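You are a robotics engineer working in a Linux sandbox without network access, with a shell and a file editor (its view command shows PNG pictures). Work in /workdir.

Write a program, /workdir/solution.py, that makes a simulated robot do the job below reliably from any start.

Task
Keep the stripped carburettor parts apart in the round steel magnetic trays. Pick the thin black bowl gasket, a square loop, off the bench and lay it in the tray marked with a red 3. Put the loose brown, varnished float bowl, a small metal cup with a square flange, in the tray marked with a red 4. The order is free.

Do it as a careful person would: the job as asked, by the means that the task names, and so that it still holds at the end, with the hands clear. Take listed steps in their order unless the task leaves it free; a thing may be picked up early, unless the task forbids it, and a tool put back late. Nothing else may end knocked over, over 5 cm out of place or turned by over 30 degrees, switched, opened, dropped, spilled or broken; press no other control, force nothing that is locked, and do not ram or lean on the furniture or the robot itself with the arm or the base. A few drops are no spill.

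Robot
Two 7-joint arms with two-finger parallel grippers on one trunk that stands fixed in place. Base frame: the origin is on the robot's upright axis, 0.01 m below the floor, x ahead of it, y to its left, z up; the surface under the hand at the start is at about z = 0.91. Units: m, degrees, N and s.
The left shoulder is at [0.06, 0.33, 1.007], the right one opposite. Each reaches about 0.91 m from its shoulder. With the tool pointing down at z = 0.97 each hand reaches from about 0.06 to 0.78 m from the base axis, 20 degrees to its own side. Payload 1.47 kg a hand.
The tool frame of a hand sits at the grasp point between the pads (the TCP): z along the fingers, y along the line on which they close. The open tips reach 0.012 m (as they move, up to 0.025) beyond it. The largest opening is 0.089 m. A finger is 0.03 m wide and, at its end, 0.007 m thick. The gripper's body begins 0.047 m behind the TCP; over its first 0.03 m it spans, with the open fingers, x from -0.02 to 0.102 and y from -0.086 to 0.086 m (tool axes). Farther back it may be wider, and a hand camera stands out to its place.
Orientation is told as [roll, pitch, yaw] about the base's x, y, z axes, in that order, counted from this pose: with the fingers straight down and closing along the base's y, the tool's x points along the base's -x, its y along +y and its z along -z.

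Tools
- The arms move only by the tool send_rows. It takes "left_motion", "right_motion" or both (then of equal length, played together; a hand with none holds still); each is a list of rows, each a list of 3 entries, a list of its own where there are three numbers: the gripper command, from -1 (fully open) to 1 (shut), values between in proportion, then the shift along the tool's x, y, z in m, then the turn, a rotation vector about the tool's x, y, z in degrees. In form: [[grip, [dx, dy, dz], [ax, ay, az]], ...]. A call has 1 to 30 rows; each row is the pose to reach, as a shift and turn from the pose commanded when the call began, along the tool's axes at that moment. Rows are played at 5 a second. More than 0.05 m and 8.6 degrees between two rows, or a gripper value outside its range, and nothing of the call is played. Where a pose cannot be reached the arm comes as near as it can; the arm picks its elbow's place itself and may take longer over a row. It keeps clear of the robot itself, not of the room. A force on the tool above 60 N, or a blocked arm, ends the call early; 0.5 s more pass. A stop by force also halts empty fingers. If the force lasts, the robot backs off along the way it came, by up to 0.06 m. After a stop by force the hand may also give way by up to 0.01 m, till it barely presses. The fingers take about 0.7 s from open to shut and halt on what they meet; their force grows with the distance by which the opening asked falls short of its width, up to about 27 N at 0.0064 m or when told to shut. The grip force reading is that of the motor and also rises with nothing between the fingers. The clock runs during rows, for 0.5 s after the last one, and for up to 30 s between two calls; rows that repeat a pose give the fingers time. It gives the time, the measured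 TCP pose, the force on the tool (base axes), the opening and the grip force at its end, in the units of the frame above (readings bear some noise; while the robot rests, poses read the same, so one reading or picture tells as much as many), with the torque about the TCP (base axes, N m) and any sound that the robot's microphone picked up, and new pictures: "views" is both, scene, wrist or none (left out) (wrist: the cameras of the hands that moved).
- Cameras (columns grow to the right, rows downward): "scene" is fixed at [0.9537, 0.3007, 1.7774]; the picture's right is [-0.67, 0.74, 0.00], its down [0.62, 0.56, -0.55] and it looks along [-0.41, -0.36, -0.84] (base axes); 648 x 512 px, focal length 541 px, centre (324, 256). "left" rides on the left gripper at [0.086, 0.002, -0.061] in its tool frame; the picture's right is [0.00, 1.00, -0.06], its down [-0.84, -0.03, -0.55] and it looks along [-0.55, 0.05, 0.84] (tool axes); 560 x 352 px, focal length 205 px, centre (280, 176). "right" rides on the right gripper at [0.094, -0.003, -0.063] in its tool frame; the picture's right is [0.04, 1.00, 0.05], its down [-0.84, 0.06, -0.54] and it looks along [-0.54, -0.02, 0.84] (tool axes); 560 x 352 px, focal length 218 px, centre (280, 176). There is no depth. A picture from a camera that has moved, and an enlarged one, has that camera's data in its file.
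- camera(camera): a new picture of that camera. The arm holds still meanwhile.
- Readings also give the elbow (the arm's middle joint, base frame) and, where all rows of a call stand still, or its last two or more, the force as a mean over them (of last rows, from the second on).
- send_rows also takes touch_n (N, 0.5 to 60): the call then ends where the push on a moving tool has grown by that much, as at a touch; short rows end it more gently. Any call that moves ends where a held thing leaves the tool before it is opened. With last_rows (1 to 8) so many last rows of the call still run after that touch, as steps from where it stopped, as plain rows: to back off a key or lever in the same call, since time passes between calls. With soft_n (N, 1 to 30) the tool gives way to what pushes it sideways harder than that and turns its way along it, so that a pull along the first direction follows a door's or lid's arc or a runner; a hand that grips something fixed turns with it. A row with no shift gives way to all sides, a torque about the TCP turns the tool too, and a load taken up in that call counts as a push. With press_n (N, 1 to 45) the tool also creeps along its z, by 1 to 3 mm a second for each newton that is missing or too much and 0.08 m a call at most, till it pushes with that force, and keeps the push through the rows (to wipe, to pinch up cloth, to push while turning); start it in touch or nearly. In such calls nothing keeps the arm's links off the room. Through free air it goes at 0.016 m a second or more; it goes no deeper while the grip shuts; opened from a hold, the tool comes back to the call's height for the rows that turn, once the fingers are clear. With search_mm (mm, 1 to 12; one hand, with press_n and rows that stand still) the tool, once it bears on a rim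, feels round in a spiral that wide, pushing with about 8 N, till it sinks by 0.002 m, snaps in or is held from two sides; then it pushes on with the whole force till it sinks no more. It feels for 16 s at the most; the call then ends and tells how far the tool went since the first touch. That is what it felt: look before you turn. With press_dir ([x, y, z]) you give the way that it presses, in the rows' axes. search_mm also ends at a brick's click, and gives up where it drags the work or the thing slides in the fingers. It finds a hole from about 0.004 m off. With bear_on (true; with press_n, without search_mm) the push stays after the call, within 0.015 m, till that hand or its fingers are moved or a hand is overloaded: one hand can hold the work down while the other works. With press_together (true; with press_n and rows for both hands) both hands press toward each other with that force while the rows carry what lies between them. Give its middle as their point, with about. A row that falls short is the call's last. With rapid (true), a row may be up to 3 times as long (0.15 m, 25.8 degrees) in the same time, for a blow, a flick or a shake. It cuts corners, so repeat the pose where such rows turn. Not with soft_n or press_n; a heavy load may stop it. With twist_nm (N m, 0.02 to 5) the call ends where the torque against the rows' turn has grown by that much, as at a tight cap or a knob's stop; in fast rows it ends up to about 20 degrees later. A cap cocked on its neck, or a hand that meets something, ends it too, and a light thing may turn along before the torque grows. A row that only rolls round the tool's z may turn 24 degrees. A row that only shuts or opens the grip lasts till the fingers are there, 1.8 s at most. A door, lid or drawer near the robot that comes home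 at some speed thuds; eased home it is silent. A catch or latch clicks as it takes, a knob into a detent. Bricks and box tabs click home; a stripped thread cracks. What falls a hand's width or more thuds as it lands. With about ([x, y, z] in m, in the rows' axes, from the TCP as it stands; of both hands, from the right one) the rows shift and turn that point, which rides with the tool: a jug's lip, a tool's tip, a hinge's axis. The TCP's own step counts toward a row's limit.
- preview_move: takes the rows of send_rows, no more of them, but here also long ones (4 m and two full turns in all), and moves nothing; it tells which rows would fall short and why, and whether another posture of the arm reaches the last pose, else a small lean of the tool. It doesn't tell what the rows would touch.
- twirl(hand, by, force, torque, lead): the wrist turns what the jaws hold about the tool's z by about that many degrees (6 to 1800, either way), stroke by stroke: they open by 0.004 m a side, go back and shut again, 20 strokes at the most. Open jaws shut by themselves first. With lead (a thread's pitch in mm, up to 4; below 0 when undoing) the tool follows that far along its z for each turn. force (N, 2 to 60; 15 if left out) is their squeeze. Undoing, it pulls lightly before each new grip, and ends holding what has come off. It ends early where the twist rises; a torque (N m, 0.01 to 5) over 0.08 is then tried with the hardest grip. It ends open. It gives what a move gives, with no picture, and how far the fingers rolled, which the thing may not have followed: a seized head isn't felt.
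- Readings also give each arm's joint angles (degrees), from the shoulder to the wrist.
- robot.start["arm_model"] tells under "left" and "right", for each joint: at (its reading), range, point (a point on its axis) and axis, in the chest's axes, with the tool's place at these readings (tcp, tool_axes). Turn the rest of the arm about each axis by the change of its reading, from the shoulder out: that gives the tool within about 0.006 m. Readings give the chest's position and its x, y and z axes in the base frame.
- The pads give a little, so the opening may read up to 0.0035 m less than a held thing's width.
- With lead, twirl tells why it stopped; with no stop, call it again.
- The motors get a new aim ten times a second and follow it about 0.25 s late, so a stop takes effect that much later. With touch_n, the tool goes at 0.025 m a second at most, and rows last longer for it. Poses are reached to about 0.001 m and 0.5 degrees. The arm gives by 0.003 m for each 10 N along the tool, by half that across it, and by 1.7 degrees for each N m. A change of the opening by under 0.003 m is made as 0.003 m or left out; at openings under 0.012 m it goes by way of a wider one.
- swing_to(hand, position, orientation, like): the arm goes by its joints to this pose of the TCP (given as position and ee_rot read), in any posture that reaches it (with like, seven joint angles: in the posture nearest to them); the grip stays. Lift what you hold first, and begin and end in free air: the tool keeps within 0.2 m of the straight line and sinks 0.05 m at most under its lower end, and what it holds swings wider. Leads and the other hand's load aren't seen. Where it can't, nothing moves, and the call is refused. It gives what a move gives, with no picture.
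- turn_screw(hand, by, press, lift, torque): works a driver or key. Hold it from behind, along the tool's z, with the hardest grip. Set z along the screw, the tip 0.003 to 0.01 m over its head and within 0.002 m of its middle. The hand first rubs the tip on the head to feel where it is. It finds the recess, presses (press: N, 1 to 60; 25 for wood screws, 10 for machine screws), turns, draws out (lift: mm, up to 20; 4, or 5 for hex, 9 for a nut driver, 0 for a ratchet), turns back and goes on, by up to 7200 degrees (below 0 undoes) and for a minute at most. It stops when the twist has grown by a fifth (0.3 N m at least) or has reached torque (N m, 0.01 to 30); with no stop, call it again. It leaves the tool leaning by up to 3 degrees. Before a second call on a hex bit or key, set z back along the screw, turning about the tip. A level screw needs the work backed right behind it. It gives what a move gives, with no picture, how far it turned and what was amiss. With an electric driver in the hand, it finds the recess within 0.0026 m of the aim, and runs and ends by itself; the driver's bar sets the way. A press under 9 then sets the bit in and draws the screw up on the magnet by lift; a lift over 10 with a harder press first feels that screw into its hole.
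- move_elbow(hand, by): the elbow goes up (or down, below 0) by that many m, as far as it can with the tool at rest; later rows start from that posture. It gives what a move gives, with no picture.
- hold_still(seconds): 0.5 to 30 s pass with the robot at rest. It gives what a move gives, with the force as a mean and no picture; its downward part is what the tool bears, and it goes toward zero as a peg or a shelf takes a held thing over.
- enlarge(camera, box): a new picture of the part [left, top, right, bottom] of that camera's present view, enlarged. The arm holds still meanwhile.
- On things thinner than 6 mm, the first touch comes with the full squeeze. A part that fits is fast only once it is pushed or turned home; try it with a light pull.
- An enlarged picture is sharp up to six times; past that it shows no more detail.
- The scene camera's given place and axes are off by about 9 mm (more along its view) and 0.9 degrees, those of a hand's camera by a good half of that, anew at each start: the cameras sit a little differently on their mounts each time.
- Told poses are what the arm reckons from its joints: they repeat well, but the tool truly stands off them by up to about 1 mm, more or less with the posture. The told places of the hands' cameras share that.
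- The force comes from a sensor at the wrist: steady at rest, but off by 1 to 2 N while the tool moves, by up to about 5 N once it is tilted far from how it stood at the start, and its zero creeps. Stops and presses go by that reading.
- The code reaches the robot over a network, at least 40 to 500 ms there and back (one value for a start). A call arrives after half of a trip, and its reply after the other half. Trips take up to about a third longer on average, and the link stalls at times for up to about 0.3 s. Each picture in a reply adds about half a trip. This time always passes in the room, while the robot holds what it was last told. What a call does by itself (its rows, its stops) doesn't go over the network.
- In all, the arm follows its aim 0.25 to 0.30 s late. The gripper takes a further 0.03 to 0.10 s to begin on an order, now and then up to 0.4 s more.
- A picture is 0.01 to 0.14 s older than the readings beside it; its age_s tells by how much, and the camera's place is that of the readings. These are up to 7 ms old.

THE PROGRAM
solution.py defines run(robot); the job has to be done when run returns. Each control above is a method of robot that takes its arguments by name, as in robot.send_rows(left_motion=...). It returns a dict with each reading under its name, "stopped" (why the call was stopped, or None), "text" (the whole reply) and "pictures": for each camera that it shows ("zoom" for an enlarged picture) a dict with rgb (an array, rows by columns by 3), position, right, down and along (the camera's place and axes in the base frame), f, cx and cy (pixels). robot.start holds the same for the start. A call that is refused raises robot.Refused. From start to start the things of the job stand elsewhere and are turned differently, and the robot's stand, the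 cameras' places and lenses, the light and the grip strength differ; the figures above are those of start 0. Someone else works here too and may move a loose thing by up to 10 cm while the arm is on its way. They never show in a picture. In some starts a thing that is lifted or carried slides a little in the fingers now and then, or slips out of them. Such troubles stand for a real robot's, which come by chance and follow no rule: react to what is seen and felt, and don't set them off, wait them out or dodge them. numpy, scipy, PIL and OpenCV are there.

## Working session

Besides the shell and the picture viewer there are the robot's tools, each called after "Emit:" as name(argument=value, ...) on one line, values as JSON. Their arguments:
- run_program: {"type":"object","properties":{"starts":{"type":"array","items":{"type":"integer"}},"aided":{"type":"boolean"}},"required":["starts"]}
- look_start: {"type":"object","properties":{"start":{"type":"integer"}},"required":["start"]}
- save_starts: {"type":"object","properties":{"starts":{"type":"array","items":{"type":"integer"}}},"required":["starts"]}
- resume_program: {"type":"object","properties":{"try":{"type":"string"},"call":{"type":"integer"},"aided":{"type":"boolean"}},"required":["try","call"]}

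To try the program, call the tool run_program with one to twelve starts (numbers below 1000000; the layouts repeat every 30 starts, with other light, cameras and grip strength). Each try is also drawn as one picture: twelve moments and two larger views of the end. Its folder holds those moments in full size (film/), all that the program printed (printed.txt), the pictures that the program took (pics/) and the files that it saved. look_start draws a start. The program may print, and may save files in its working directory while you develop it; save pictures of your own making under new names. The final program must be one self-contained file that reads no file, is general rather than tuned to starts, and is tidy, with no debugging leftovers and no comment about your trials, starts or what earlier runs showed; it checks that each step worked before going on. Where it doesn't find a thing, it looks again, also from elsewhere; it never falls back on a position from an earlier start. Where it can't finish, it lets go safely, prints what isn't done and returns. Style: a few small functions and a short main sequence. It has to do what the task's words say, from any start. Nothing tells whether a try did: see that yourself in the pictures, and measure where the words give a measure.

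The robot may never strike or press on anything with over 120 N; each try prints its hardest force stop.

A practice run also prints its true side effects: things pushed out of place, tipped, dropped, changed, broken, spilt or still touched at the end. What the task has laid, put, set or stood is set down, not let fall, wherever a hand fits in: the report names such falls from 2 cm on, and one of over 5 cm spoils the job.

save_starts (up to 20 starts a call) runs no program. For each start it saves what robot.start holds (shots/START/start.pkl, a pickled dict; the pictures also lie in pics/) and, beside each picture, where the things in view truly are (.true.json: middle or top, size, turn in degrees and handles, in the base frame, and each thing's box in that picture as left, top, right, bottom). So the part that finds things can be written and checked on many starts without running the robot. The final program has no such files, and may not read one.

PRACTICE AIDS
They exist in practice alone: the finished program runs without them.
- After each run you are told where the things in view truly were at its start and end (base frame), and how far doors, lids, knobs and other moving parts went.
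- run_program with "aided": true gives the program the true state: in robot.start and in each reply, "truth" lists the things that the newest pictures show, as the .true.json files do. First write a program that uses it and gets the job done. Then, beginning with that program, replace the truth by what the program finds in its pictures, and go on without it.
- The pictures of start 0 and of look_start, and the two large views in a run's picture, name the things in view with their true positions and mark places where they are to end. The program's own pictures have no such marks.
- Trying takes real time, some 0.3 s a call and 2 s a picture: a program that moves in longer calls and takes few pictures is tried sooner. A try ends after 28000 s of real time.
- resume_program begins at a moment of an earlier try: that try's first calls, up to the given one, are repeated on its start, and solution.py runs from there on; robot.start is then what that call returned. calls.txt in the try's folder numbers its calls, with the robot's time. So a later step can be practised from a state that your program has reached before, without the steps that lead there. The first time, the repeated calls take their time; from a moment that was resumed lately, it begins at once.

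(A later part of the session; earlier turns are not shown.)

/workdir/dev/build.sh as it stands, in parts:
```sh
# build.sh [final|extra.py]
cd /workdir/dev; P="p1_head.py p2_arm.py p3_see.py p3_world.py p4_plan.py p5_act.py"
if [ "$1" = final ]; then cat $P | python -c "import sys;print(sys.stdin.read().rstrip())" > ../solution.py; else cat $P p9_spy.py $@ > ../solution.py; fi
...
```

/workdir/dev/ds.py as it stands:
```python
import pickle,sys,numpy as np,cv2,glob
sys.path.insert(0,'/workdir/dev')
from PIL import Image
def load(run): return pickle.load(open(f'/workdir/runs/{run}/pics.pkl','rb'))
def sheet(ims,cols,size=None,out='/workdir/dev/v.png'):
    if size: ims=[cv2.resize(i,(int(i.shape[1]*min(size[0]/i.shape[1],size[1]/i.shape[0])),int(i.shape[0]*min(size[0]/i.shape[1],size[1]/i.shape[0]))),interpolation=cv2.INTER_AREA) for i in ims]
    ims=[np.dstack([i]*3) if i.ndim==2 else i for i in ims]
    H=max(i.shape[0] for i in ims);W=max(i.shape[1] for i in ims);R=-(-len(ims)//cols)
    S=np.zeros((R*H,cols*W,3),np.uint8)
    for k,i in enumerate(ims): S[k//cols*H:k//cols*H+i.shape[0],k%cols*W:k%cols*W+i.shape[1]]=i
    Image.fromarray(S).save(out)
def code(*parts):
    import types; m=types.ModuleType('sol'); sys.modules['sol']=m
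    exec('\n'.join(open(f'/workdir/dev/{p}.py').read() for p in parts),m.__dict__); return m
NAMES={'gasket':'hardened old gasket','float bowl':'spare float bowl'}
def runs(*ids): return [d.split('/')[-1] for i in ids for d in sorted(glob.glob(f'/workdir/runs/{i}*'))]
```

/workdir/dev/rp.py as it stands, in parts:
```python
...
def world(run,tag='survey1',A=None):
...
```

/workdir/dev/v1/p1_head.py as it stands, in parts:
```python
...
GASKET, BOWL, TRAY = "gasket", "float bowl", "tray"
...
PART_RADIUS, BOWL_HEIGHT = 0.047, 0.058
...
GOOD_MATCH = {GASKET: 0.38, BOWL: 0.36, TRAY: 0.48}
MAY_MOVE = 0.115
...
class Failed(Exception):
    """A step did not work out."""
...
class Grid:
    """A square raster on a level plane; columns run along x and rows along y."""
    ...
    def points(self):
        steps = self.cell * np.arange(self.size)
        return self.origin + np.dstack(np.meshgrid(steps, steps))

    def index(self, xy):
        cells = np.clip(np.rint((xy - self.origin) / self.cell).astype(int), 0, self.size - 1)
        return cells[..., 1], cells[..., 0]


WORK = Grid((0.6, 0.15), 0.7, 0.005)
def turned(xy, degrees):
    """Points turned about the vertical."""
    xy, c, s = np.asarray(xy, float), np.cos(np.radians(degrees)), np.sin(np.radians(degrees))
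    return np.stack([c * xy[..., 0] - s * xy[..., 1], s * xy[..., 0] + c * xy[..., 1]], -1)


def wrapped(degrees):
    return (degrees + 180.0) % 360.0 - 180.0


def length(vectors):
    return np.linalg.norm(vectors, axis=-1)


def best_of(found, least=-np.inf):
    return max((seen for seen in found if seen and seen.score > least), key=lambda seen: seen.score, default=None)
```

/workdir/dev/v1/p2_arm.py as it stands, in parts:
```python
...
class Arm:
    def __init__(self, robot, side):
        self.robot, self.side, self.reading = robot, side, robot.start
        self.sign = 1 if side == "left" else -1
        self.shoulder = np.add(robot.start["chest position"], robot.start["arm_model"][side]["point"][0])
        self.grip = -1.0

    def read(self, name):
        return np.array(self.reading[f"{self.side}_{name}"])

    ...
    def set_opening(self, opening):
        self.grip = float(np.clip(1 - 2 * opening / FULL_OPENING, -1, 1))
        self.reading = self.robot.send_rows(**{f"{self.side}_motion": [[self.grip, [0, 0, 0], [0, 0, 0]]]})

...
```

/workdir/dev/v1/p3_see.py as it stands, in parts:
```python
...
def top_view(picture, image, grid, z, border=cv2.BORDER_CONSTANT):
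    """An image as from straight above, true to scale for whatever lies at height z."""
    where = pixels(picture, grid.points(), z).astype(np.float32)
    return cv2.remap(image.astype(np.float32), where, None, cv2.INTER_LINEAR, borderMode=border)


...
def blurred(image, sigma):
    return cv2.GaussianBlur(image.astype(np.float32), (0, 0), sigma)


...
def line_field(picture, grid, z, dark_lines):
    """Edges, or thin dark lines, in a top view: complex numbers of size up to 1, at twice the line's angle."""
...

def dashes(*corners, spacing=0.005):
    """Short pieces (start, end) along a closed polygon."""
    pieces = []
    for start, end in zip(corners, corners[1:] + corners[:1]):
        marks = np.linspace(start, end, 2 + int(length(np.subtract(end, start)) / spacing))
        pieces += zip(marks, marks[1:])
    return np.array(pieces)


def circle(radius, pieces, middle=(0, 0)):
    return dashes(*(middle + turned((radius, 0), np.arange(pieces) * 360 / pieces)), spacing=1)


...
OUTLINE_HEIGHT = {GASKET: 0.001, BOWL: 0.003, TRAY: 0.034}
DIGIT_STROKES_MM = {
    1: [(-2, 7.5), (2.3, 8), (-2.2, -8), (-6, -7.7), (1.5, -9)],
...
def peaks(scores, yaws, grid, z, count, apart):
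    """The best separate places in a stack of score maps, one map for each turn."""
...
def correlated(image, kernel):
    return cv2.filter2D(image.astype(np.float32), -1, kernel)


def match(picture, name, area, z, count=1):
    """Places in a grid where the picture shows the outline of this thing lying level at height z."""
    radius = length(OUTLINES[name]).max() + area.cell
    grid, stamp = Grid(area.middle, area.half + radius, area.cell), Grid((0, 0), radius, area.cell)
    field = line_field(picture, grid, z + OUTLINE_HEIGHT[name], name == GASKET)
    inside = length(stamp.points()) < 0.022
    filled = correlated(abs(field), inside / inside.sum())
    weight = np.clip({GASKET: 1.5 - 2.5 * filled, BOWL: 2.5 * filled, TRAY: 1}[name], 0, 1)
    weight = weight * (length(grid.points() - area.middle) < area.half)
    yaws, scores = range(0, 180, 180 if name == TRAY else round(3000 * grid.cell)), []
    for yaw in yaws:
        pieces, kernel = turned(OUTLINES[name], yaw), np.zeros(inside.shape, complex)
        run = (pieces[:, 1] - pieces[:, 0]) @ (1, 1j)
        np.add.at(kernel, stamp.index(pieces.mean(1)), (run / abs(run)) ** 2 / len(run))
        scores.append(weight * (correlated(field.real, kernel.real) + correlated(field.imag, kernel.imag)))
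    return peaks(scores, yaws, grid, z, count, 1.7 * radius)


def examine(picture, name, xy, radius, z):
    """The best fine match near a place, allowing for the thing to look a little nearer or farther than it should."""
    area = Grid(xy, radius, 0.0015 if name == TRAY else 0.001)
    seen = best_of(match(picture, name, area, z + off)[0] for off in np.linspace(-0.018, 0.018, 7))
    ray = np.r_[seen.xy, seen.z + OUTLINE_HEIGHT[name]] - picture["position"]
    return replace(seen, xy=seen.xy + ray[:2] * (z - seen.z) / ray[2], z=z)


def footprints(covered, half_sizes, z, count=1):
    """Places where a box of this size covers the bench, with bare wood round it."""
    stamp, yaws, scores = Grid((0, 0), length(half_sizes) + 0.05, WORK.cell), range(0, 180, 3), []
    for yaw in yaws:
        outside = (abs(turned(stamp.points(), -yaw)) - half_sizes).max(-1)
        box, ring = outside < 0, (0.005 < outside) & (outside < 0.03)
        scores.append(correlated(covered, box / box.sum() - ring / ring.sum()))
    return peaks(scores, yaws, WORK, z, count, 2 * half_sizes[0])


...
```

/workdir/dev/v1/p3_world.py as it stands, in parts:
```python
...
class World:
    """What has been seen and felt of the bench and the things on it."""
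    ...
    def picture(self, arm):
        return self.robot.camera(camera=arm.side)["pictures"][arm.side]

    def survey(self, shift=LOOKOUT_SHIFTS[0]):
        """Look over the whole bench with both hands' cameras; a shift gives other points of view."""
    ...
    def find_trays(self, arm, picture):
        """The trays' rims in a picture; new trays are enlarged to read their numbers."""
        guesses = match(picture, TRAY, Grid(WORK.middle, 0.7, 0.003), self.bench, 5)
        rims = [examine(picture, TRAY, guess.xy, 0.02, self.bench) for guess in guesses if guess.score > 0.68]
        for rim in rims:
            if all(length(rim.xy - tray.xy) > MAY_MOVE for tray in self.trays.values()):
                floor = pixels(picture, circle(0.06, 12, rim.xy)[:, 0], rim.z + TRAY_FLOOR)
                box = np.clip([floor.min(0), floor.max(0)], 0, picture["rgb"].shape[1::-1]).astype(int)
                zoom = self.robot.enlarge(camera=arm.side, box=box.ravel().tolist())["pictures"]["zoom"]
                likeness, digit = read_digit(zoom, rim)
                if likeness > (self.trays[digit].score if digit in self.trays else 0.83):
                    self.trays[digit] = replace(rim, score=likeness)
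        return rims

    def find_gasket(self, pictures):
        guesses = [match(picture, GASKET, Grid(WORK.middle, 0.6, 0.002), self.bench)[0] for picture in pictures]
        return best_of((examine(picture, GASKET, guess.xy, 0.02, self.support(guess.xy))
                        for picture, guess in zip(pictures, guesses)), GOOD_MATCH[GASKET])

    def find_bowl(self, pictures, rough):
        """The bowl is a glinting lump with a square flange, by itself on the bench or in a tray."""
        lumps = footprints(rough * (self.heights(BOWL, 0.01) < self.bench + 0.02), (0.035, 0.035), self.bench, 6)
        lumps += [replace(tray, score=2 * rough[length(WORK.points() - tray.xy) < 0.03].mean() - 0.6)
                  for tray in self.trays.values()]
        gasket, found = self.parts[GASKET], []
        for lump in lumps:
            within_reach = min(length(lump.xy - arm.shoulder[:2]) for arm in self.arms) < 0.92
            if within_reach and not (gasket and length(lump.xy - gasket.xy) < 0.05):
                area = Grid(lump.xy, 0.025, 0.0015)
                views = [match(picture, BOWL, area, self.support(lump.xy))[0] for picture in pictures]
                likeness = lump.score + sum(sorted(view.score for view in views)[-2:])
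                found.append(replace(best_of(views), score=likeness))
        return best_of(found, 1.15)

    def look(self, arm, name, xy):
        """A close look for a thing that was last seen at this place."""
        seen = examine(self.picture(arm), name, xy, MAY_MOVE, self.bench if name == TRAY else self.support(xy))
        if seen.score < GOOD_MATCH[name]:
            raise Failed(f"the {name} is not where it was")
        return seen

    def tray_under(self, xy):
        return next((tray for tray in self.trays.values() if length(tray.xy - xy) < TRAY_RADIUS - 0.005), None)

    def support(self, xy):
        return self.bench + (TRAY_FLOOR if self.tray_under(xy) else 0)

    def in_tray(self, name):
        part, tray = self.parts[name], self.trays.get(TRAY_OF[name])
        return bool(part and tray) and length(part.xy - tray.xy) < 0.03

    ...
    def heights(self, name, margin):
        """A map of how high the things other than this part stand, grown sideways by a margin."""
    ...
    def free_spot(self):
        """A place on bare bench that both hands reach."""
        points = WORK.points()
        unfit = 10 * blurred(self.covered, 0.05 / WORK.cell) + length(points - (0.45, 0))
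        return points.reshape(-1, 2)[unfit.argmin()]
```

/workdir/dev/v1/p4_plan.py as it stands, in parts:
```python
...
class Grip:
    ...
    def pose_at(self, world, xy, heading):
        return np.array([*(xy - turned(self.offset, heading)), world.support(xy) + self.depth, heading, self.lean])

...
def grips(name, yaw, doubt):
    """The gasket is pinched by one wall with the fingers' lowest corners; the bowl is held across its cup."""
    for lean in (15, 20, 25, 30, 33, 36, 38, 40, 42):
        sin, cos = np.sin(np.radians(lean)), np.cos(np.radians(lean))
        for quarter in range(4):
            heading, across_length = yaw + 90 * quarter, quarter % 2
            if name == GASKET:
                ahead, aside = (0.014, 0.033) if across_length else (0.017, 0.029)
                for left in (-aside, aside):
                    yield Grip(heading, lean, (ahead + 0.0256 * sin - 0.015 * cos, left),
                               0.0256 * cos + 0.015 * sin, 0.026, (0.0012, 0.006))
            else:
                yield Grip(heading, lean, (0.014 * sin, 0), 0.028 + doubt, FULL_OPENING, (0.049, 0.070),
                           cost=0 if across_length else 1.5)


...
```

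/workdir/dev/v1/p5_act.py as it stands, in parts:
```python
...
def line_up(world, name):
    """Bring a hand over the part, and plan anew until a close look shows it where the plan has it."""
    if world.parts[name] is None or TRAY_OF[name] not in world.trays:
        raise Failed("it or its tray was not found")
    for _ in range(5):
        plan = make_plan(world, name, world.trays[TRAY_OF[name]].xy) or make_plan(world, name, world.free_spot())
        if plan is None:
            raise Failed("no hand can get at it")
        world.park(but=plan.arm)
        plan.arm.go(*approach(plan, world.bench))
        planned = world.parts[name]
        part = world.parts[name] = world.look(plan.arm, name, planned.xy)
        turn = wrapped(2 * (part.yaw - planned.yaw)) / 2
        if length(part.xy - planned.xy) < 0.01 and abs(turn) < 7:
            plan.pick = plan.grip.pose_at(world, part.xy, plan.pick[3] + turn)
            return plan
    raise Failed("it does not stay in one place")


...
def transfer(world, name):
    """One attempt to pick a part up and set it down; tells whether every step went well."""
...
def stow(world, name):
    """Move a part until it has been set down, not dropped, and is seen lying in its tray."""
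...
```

```bash
cd /workdir/dev && cat > t9.py <<'E'
from ds import *
S=code('p1_head','p3_see')
import os
if not os.path.exists('/tmp/looks.pkl'):
    L=[]
    for r in runs('018','019','020'):
        for p in load(r):
            if p['tag'] in('hover float bowl','look float bowl','look gasket','hover gasket'): L.append((r,p))
    pickle.dump(L,open('/tmp/looks.pkl','wb'))
L=pickle.load(open('/tmp/looks.pkl','rb'))
sheet([p['pic']['rgb'] for r,p in L if r.endswith('312') and 'bowl' in p['tag']],2)
E
python t9.py; grep -h '# bowls' ../runs/020*/log.txt | python -c "
import sys
R=[eval(l.split('bowls')[1]) for l in sys.stdin]
print(sorted([r[1] for r in R if len(r)>1],reverse=True)[:14])"; grep -h '# digit' ../runs/020*/log.txt | awk '{print $(NF-1)":"$NF}' | sort | tr '\n' ' '
```

```text
[(1.19, 0.58, -0.56), (1.18, 0.85, -0.44), (1.18, 0.68, -0.25), (1.18, 0.68, -0.25), (1.18, 0.59, -0.56), (1.17, 0.85, -0.44), (1.17, 0.82, -0.42), (1.16, 0.69, -0.18), (1.15, 0.85, -0.44), (1.15, 0.81, -0.41), (1.15, 0.68, -0.25), (1.14, 0.83, -0.54), (1.14, 0.82, -0.4), (1.14, 0.81, -0.4)]
1:0.57 1:0.85 1:0.85 1:0.85 1:0.87 1:0.87 1:0.87 1:0.88 1:0.89 1:0.89 1:0.89 1:0.89 1:0.9 2:0.45 2:0.51 2:0.56 2:0.9 2:0.9 2:0.91 2:0.91 2:0.92 2:0.93 2:0.94 2:0.94 2:0.94 2:0.94 2:0.94 2:0.95 3:0.39 3:0.49 3:0.54 3:0.88 3:0.89 3:0.89 3:0.9 3:0.91 3:0.91 3:0.92 3:0.92 3:0.93 3:0.93 3:0.93 3:0.94 4:0.34 4:0.36 4:0.38 4:0.38 4:0.38 4:0.39 4:0.41 4:0.41 4:0.44 4:0.44 4:0.45 4:0.47 4:0.48 4:0.49 4:0.5 4:0.5 4:0.52 4:0.52 4:0.59 4:0.62 4:0.93 4:0.94 4:0.94 4:0.95 4:0.95 4:0.95 4:0.96 4:0.96 4:0.96 4:0.96 4:0.96 4:0.97 
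```

View /workdir/dev/v.png

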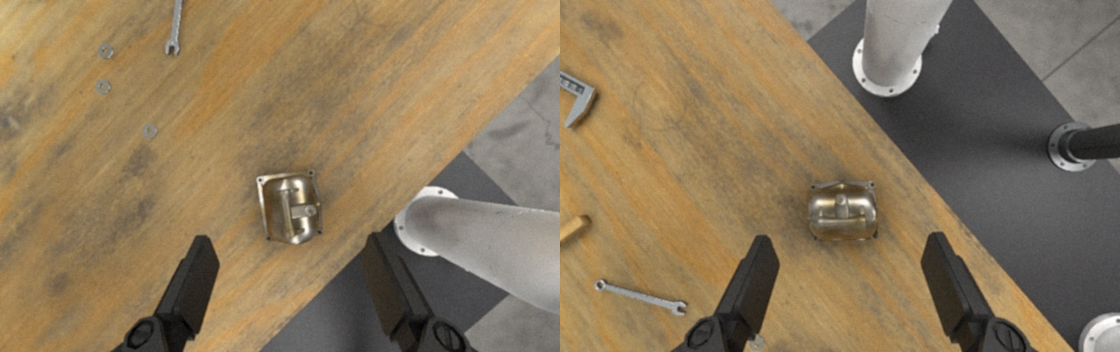

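```bash
cd /workdir/dev; cat > t10.py <<'E'
from ds import *
S=code('p1_head','p3_see')
L=[(r,p) for r,p in pickle.load(open('/tmp/looks.pkl','rb')) if 'bowl' in p['tag']]
Z=[.003,.012,.022,.030,.036,.041,.048,.056]; acc=np.zeros((len(Z),201,201),complex); col=np.zeros((len(Z),201,201,3)); n=0
for r,p in L:
    t=p['T'][NAMES[S.BOWL]]; xy=np.array(t['centre'][:2]); p=p['pic']
    s=S.best_of(S.match(p,S.BOWL,S.Grid(xy,.02,.001),z)[0] for z in t['centre'][2]-.029+np.arange(-.012,.0121,.003))
    if s.score<.42: continue
    yaw=t['yaw']+S.wrapped(2*(s.yaw-t['yaw']))/2; R=S.Rotation.from_euler('z',-yaw,degrees=True).as_matrix()
    q={**p,'position':R@(p['position']-np.r_[s.xy,s.z]),**{k:R@p[k] for k in('right','down','along')}}; n+=1
    for i,z in enumerate(Z):
        f=S.line_field(q,S.Grid((0,0),.05,.001),z,False); acc[i]+=cv2.resize(f.real,(201,201))+1j*cv2.resize(f.imag,(201,201)); col[i]+=S.top_view(q,q['rgb'],S.Grid((0,0),.05,.0005),z)
ims=[]
for i,z in enumerate(Z):
    a=acc[i]/n; im=cv2.cvtColor(np.dstack([(np.angle(a)%(2*np.pi))/np.pi*90,np.full(a.shape,200),255*np.clip(abs(a)**2*1.4,0,1)]).astype(np.uint8),cv2.COLOR_HSV2RGB)
    im=cv2.resize(im,(401,401)); im[::40,::3]=255; im[::3,::40]=255; cv2.putText(im,str(z),(2,14),0,.5,(255,255,255)); ims.append(im)
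print(n); sheet(ims,4)
E
python t10.py
```

```text
37
```

View /workdir/dev/v.png

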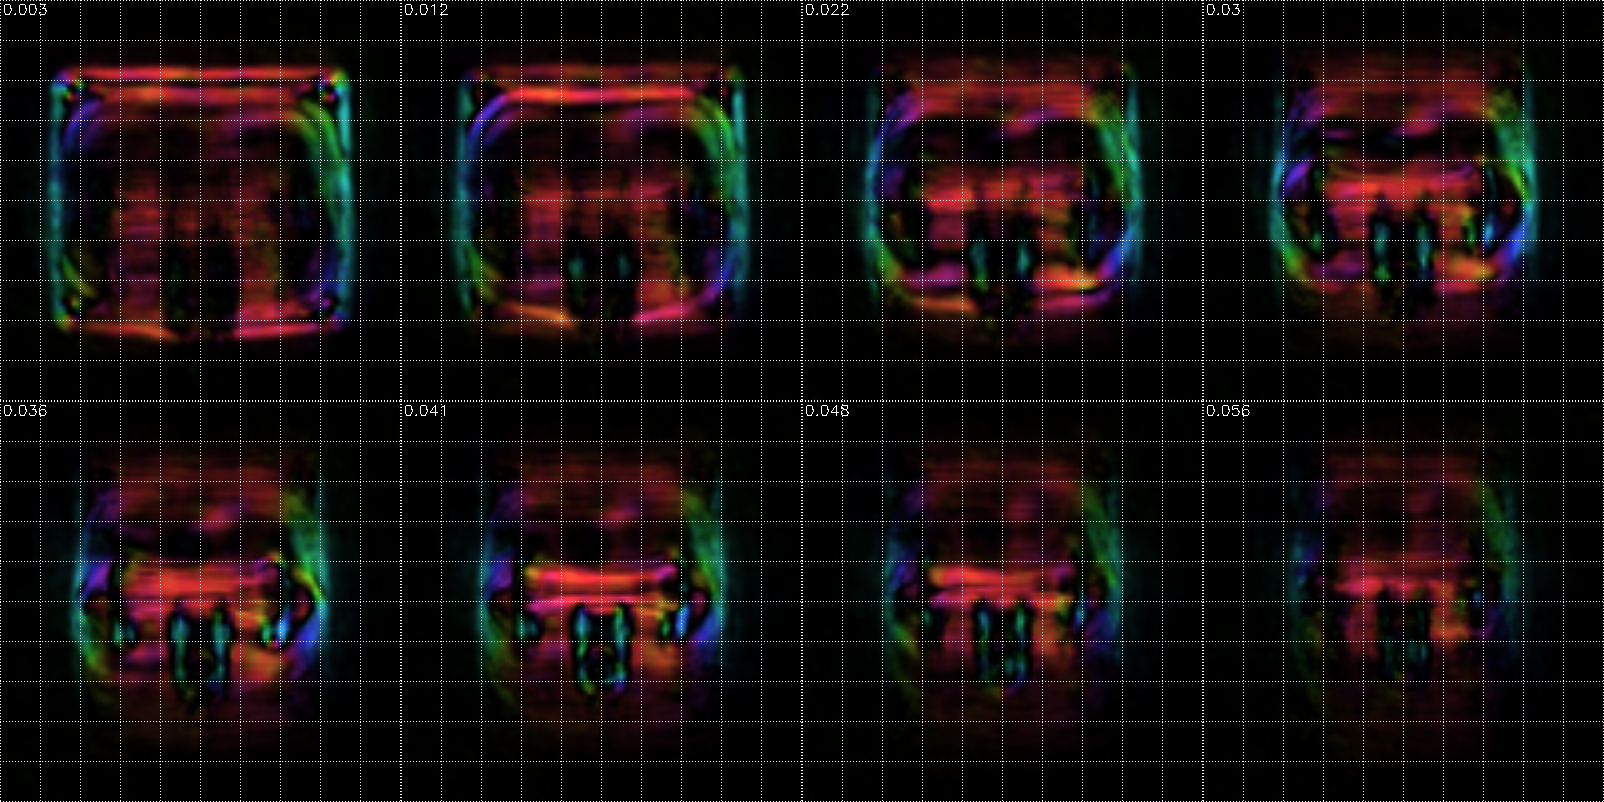

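```bash
cd /workdir/dev && python - <<'E'
s=open('p3_see.py').read()
a=s.index('def dashes'); b=s.index('DIGIT_STROKES_MM = ')
s=s[:a]+'''def dashes(*lines):
    """Short pieces (start, end) along lines whose corners are given in mm, and along their mirror images."""
    pieces = []
    for line in lines:
        for start, end in zip(line, line[1:]):
            marks = np.linspace(start, end, 2 + int(length(np.subtract(end, start)) / 5)) / 1000
            pieces += zip(marks, marks[1:])
    return np.vstack([pieces, np.multiply(pieces, (-1, 1, 1))])


OUTLINES = {
    TRAY: dashes([(*turned((74.5, 0), angle), 34) for angle in range(-90, 91, 6)]),
    GASKET: dashes([(0, -29.3, 1), (33, -29.3, 1), (33, 29.3, 1), (0, 29.3, 1)]),
    BOWL: dashes([(0, -32, 3), (35.7, -32, 3), (35.7, 30, 3), (6, 34, 3)],  # flange
                 [(0, -26.3, 12), (22, -26.3, 12), (30, -19, 12), (33, 0, 22), (31, 13, 22), (25, 23, 22), (6, 27, 22)],
                 [(0, -5.5, 41), (17, -6, 41)], [(0, 0, 41), (17, 0.5, 41)], [(5, 3, 41), (5, 20, 41)]),  # drain
}
'''+s[b:]
a=s.index('def match'); b=s.index('def examine')
s=s[:a]+'''def match(picture, name, area, z, count=1):
    """Places in an area where the picture shows the outline of this thing, resting at height z."""
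    outline, eye = OUTLINES[name], picture["position"] - np.r_[area.middle, z]
    foot = outline[..., 2].min()
    yaws = range(0, {TRAY: 1, GASKET: 180, BOWL: 360}[name], round(3000 * area.cell))
    shapes = [eye[:2] + (turned(outline, yaw) - eye[:2]) * (eye[2] - foot) / (eye[2] - outline[..., 2:])
              for yaw in yaws]
    stamp = Grid((0, 0), np.abs(shapes).max() + area.cell, area.cell)
    grid = Grid(area.middle, area.half + stamp.half, area.cell)
    field = line_field(picture, grid, z + foot, name == GASKET)
    filled = blurred(abs(field), 0.011 / grid.cell) if name == GASKET else 0
    weight = np.clip(1.5 - 2.5 * filled, 0, 1) * (length(grid.points() - area.middle) < area.half)
    scores = []
    for pieces in shapes:
        kernel, run = np.zeros((stamp.size,) * 2, complex), (pieces[:, 1] - pieces[:, 0]) @ (1, 1j)
        np.add.at(kernel, stamp.index(pieces.mean(1)), (run / abs(run)) ** 2 / len(run))
        scores.append(weight * (correlated(field.real, kernel.real) + correlated(field.imag, kernel.imag)))
    return peaks(scores, yaws, grid, z, count, 1.7 * stamp.half)


'''+s[b:]
s=s.replace('seen.z + OUTLINE_HEIGHT[name]','seen.z + OUTLINES[name][..., 2].min()')
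s=s.replace('blurred(abs(field), 0.011 / grid.cell)','blurred(abs(field), 0.009 / grid.cell)')
open('p3_see.py','w').write(s)
s=open('p3_world.py').read()
s=s.replace('circle(0.06, 12, rim.xy)[:, 0]','rim.xy + turned((0.06, 0), np.arange(0, 360, 30))')
open('p3_world.py','w').write(s)
E
cat > mk_lumps.py <<'E'
# cache of (run,tag,pictures,bench,lumps,truth) for bowl scoring
import rp,os
from ds import *
S=rp.S; out=[]
def fb(w,pictures,rough):
    lumps=S.footprints(rough*(w.heights(S.BOWL,.01)<w.bench+.02),(.035,.035),w.bench,6)
    L=[(l.xy,float(l.score),.9,False) for l in lumps if min(S.length(l.xy-a.shoulder[:2]) for a in w.arms)<.92]
    L+=[(t.xy,float(rough[S.length(S.WORK.points()-t.xy)<.03].mean()),.9115,True) for n,t in w.trays.items() if n<5]
    w.L=L; w.pics=pictures
S.World.find_bowl=fb; S.World.find_gasket=lambda w,p:None
for r in runs('018','019','020'):
    A=load(r); tags=sorted({p['tag'] for p in A if p['tag'].startswith('survey')})
    for tag in {tags[0],tags[-1]}:
        w=rp.world(r,tag,A); out.append((r,tag,w.pics,w.L,w.T['spare float bowl']))
pickle.dump(out,open('/tmp/lumps.pkl','wb')); print(len(out))
E
cat > t11.py <<'E'
from ds import *
import time
S=code('p1_head','p3_see')
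if 'h' in sys.argv[1]:
  o=[];t0=time.time()
  for r,p in pickle.load(open('/tmp/looks.pkl','rb')):
    if 'bowl' in p['tag']:
        t=p['T'][NAMES[S.BOWL]]; xy=np.array(t['centre'][:2]); s=S.examine(p['pic'],S.BOWL,xy+.006,.04,t['centre'][2]-.029)
        o.append((round(100*s.score),round(1000*S.length(s.xy-xy)),round(S.wrapped(s.yaw-t['yaw']))))
  print(sorted(o),time.time()-t0)
if 's' in sys.argv[1]:
  R=[];t0=time.time()
  for r,tag,P,L,t in pickle.load(open('/tmp/lumps.pkl','rb')):
    for xy,sc,z,tray in L:
        v=sorted((S.match(p,S.BOWL,S.Grid(xy,.025,.0015),z)[0] for p in P),key=lambda s:-s.score)
        R.append((S.length(xy-t['centre'][:2])<.035,tray,sc,v[0].score,v[1].score,*xy,S.length(v[0].xy-t['centre'][:2]),S.wrapped(2*(v[0].yaw-t['yaw']))/2,int(r[-3:])))
  R=np.array(R); np.set_printoptions(precision=2,suppress=True,linewidth=150); print(time.time()-t0)
  for tr in(0,1):
    for ok in(1,0):
        Q=R[(R[:,0]==ok)&(R[:,1]==tr)]; print('tray',tr,'true',ok,len(Q),*[np.percentile(c,[0,10,50,90,100]) for c in(Q[:,2],Q[:,3],Q[:,4],Q[:,2:5].sum(1))])
        if ok: print('   err',np.percentile(1000*Q[:,7],[50,90,100]),'bad yaw',(abs(Q[:,8])>10).sum())
  np.save('/tmp/R.npy',R)
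E
python mk_lumps.py & python t11.py h; wait; python t11.py s
```

```text
40
[(0, 51, 41), (35, 10, -171), (38, 6, 0), (48, 4, 0), (50, 7, 0), (52, 1, -1), (52, 3, -1), (52, 6, 0), (53, 3, -1), (54, 7, 0), (55, 2, 5), (55, 6, 0), (55, 8, 1), (56, 2, 0), (56, 6, 0), (56, 6, 1), (58, 1, -1), (58, 4, 0), (58, 5, -1), (58, 6, -1), (59, 3, -1), (59, 4, 0), (60, 2, 0), (60, 4, -1), (60, 4, 1), (60, 8, 0), (60, 9, 1), (61, 2, 0), (61, 3, -2), (62, 4, 0), (63, 3, 0), (63, 4, 0), (63, 8, 1), (64, 4, -1), (65, 2, 0), (65, 3, 0), (65, 4, 2), (65, 6, 1), (67, 4, -1), (67, 6, 1)] 146.68556571006775
370.60000109672546
tray 0 true 1 26 [0.58 0.6  0.71 0.78 0.83] [0.42 0.46 0.5  0.59 0.62] [0.3  0.38 0.44 0.5  0.54] [1.38 1.45 1.66 1.8  1.87]
   err [ 5.59 13.05 13.73] bad yaw 0
tray 0 true 0 137 [0.38 0.42 0.48 0.53 0.58] [0.16 0.21 0.26 0.35 0.4 ] [0.   0.15 0.22 0.3  0.38] [0.63 0.82 0.97 1.12 1.26]
tray 1 true 1 14 [0.75 0.76 0.82 0.86 0.87] [0.35 0.38 0.47 0.53 0.54] [0.32 0.33 0.35 0.42 0.43] [1.46 1.52 1.63 1.76 1.79]
   err [ 5.77 23.49 29.53] bad yaw 1
tray 1 true 0 66 [0.12 0.15 0.19 0.49 0.56] [0.2  0.23 0.27 0.48 0.68] [0.18 0.19 0.23 0.42 0.53] [0.51 0.59 0.69 1.42 1.58]
```

```bash
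cd /workdir/dev && python - <<'E'
s=open('p3_see.py').read()
a=s.index('def match'); b=s.index('def footprints')
s=s[:a]+'''def match(picture, name, area, z, count=1, yaws=range(0, 360, 6)):
    """Places in an area where the picture shows the outline of this thing, resting at height z."""
    outline, eye = OUTLINES[name], picture["position"] - np.r_[area.middle, z]
    foot, yaws = outline[..., 2].min(), np.unique(np.mod(yaws, SAME_AFTER_TURN[name]))
    parallax = (eye[2] - foot) / (eye[2] - outline[..., 2:])
    shapes = [eye[:2] + parallax * (turned(outline, yaw) - eye[:2]) for yaw in yaws]
    stamp = Grid((0, 0), np.abs(shapes).max() + area.cell, area.cell)
    grid = Grid(area.middle, area.half + stamp.half, area.cell)
    field = line_field(picture, grid, z + foot, name == GASKET)
    filled = blurred(abs(field), 0.01 / grid.cell)
    weight = np.clip({GASKET: 1.5 - 2.5 * filled, BOWL: 2.5 * filled, TRAY: 1}[name], 0, 1)
    weight, scores = weight * (length(grid.points() - area.middle) < area.half), []
    for pieces in shapes:
        kernel, run = np.zeros((stamp.size,) * 2, complex), (pieces[:, 1] - pieces[:, 0]) @ (1, 1j)
        np.add.at(kernel, stamp.index(pieces.mean(1)), (run / abs(run)) ** 2 / len(run))
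        scores.append(weight * (correlated(field.real, kernel.real) + correlated(field.imag, kernel.imag)))
    return peaks(scores, yaws, grid, z, count, 1.7 * stamp.half)


def refine(picture, name, guess, z):
    """A finer match round a guess, allowing for the thing to look a little nearer or farther than it should."""
    yaws = guess.yaw + np.add.outer((0, 90, 180, 270), (-4, -2, 0, 2, 4))
    seen = best_of(match(picture, name, Grid(guess.xy, 0.018, 0.001), z + off, yaws=yaws)[0]
                   for off in np.linspace(-0.018, 0.018, 7))
    ray = np.r_[seen.xy, seen.z + OUTLINES[name][..., 2].min()] - picture["position"]
    return replace(seen, xy=seen.xy + ray[:2] * (z - seen.z) / ray[2], z=z)


'''+s[b:]
s=s.replace('DIGIT_STROKES_MM = {','SAME_AFTER_TURN = {TRAY: 1, GASKET: 180, BOWL: 360}\nDIGIT_STROKES_MM = {')
open('p3_see.py','w').write(s)
s=open('t11.py').read()
s=s.replace("s=S.examine(p['pic'],S.BOWL,xy+.006,.04,t['centre'][2]-.029)","z=t['centre'][2]-.029; g=S.match(p['pic'],S.BOWL,S.Grid(xy+.006,.115,.002),z,2); s=S.refine(p['pic'],S.BOWL,g[0],z); f=S.refine(p['pic'],S.BOWL,g[1],z)")
s=s.replace("round(S.wrapped(s.yaw-t['yaw']))))","round(S.wrapped(s.yaw-t['yaw'])),round(100*f.score)))").replace('.025,.0015','.025,.002')
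open('t11.py','w').write(s)
E
python t11.py h & python t11.py s > /tmp/s.txt; wait; cat /tmp/s.txt
```

```text
[(0, 594, -127, 0), (34, 13, 2, 11), (42, 6, 0, 20), (49, 2, -1, 10), (50, 8, -8, 9), (52, 2, -1, 9), (53, 5, -4, 12), (54, 3, 2, 15), (54, 6, -2, 6), (55, 1, -2, 18), (56, 2, 1, 7), (56, 5, -3, 10), (56, 5, -1, 14), (57, 3, -2, 10), (58, 3, -1, 7), (58, 3, 0, 10), (58, 6, 0, 8), (58, 6, 0, 11), (59, 4, -1, 7), (59, 7, -2, 7), (60, 4, -1, 9), (60, 8, -1, 17), (61, 4, -2, 11), (62, 2, 1, 13), (62, 3, -1, 11), (62, 8, 0, 6), (63, 9, 0, 5), (64, 3, 1, 7), (64, 5, -1, 9), (64, 8, 0, 12), (65, 1, 1, 13), (65, 2, 0, 8), (65, 2, 0, 13), (65, 4, -1, 22), (66, 1, 1, 13), (67, 4, -1, 7), (68, 3, -1, 9), (69, 6, -1, 6), (70, 3, 0, 9), (71, 6, -1, 7)] 44.38731288909912
177.79291892051697
tray 0 true 1 26 [0.58 0.6  0.71 0.78 0.83] [0.41 0.44 0.52 0.57 0.6 ] [0.3  0.38 0.44 0.49 0.54] [1.38 1.45 1.66 1.79 1.87]
   err [ 5.52 13.87 19.1 ] bad yaw 0
tray 0 true 0 137 [0.38 0.42 0.48 0.53 0.58] [0.17 0.22 0.28 0.37 0.42] [0.   0.17 0.22 0.33 0.39] [0.59 0.84 0.99 1.18 1.28]
tray 1 true 1 14 [0.75 0.76 0.82 0.86 0.87] [0.38 0.39 0.48 0.54 0.58] [0.33 0.34 0.37 0.43 0.45] [1.51 1.56 1.66 1.76 1.84]
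   err [ 6.17 20.39 26.29] bad yaw 1
tray 1 true 0 66 [0.12 0.15 0.19 0.49 0.56] [0.08 0.11 0.17 0.35 0.43] [0.05 0.09 0.13 0.3  0.36] [0.26 0.37 0.47 1.13 1.26]
```

```bash
cd /workdir/dev && python - <<'E'
def sub(f,*pairs):
    s=open(f).read()
    for a,b in pairs:
        assert a in s,(f,a); s=s.replace(a,b)
    open(f,'w').write(s)
sub('p3_see.py',('(-4, -2, 0, 2, 4)','range(-9, 10, 3)'))
s=open('p3_world.py').read()
a=s.index('    def find_gasket'); b=s.index('    def tray_under')
s=s[:a]+'''    def find_gasket(self, pictures):
        """Of the pictures that agree with the best match, the one from most nearly above gives the place."""
        found = {}
        for picture in pictures:
            guess = match(picture, GASKET, Grid(WORK.middle, 0.6, 0.002), self.bench)[0]
            found[refine(picture, GASKET, guess, self.support(guess.xy))] = length(guess.xy - picture["position"][:2])
        best = best_of(found, GOOD_MATCH[GASKET])
        return best and min((seen for seen in found if seen.score > 0.8 * best.score
                             and length(seen.xy - best.xy) < PART_RADIUS), key=found.get)

    def find_bowl(self, pictures, rough):
        """The bowl is a glinting lump of the right outline, by itself on the bench or in a tray."""
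        lumps = footprints(rough * (self.heights(BOWL, 0.01) < self.bench + 0.02), (0.035, 0.035), self.bench, 5)
        lumps += [replace(tray, score=rough[length(WORK.points() - tray.xy) < 0.03].mean())
                  for tray in self.trays.values()]
        gasket, found = self.parts[GASKET], []
        for lump in lumps:
            within_reach = min(length(lump.xy - arm.shoulder[:2]) for arm in self.arms) < 0.92
            if lump.score > 0.4 and within_reach and not (gasket and length(lump.xy - gasket.xy) < PART_RADIUS):
                area = Grid(lump.xy, 0.025, 0.002)
                views = [match(picture, BOWL, area, self.support(lump.xy))[0] for picture in pictures]
                likeness = lump.score + sum(sorted(view.score for view in views)[-2:])
                found.append(replace(best_of(views), score=likeness))
        return best_of(found, 1.27)

    def look(self, arm, name, xy):
        """A close look for a thing that was last seen at this place."""
        picture, z = self.picture(arm), self.bench if name == TRAY else self.support(xy)
        seen = refine(picture, name, match(picture, name, Grid(xy, MAY_MOVE, 0.002), z)[0], z)
        if seen.score < GOOD_MATCH[name]:
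            raise Failed(f"the {name} is not where it was")
        return seen

'''+s[b:]
open('p3_world.py','w').write(s)
sub('p3_world.py',('examine(picture, TRAY, guess.xy, 0.02, self.bench)','refine(picture, TRAY, guess, self.bench)'),('length(part.xy - tray.xy) < 0.03','length(part.xy - tray.xy) < 0.035'))
sub('p4_plan.py',('0.026, (0.0012','0.032, (0.0012'))
sub('p5_act.py',('''            plan.pick = plan.grip.pose_at(world, part.xy, plan.pick[3] + turn)
''','''            nudge = turned((0.005, 0), 135 * len(world.missed)) * (len(world.missed) > 1)
            plan.pick = plan.grip.pose_at(world, part.xy + nudge, plan.pick[3] + turn)
'''))
E
cat > inj.py <<'E'


# ---- recovery test: let the gasket go at awkward places of its route
_carry=carry; INJ={}
def carry(plan):
    w=INJ.pop('w',None)
    if w is None: return _carry(plan)
    fine=np.array([np.interp(np.arange(0,36,.2),np.arange(37),c) for c in plan.carry.T]).T
    c=fine[:,:2]+turned(plan.grip.offset,fine[:,3]); d=np.min([length(c-t.xy) for t in w.trays.values()],0)
    p=((d>.025)&(d<.115))*length(np.gradient(c,axis=0))+1e-9; k=INJ['rng'].choice(len(p),p=p/p.sum())
    plan.carry=np.vstack([plan.carry[:k//5+1],fine[k]]); _carry(plan)
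    plan.arm.set_opening(.02); print('INJECT',c[k].round(3),'d',d[k].round(3),'h',round(fine[k,2]-plan.grip.depth-w.bench,3)); raise Failed('injected')
def truth(w,tag):
    T=w.robot.T; g=T['hardened old gasket']; d=[round(float(length(np.subtract(g['centre'][:2],T[f'magnetic tray {n}']['top'][:2]))),3) for n in(3,4)]
    print(tag,'d3,d4',d,'z',round(g['centre'][2]-w.bench,3),'tilt',g.get('tilt'),'moved',[round(1000*float(length(np.subtract(T[n].get('top',T[n].get('centre')),v.get('top',v.get('centre')))))) for n,v in INJ['T0'].items()])
def _run(robot):
    w=World(robot); w.survey(); home=w.parts[GASKET].xy; INJ['rng']=np.random.default_rng(int(robot.start['pictures']['scene']['rgb'].sum()))
    INJ['T0']={n:robot.T[n] for n in('magnetic tray 3','magnetic tray 4','carburettor bank','spare float bowl')}
    for cycle in range(6):
        INJ['w']=w; global make_plan; mp=make_plan
        if cycle: make_plan=lambda w,n,g:mp(w,n,home) or mp(w,n,w.free_spot())
        transfer(w,GASKET); make_plan=mp; INJ.pop('w',None)
        w.survey(); truth(w,'LANDED')
        stow(w,GASKET); truth(w,'RESULT')
        if not w.in_tray(GASKET): break
E
python t1.py | head -4; bash build.sh inj.py
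```

```text
301 54/23 46/24 --/21 --/21 55/27 42/30 h49/17 a45/21 6
302 58/21 61/18 --/22 --/23 66/23 61/25 h57/19 a40/30 h47/24 a63/29 8
303 54/20 53/22 --/25 --/28 56/27 51/27 h54/18 a58/23 6
304 51/32 54/23 --/24 --/23 --/29 37/24 h56/22 a43/27 6
825 ../solution.py
```

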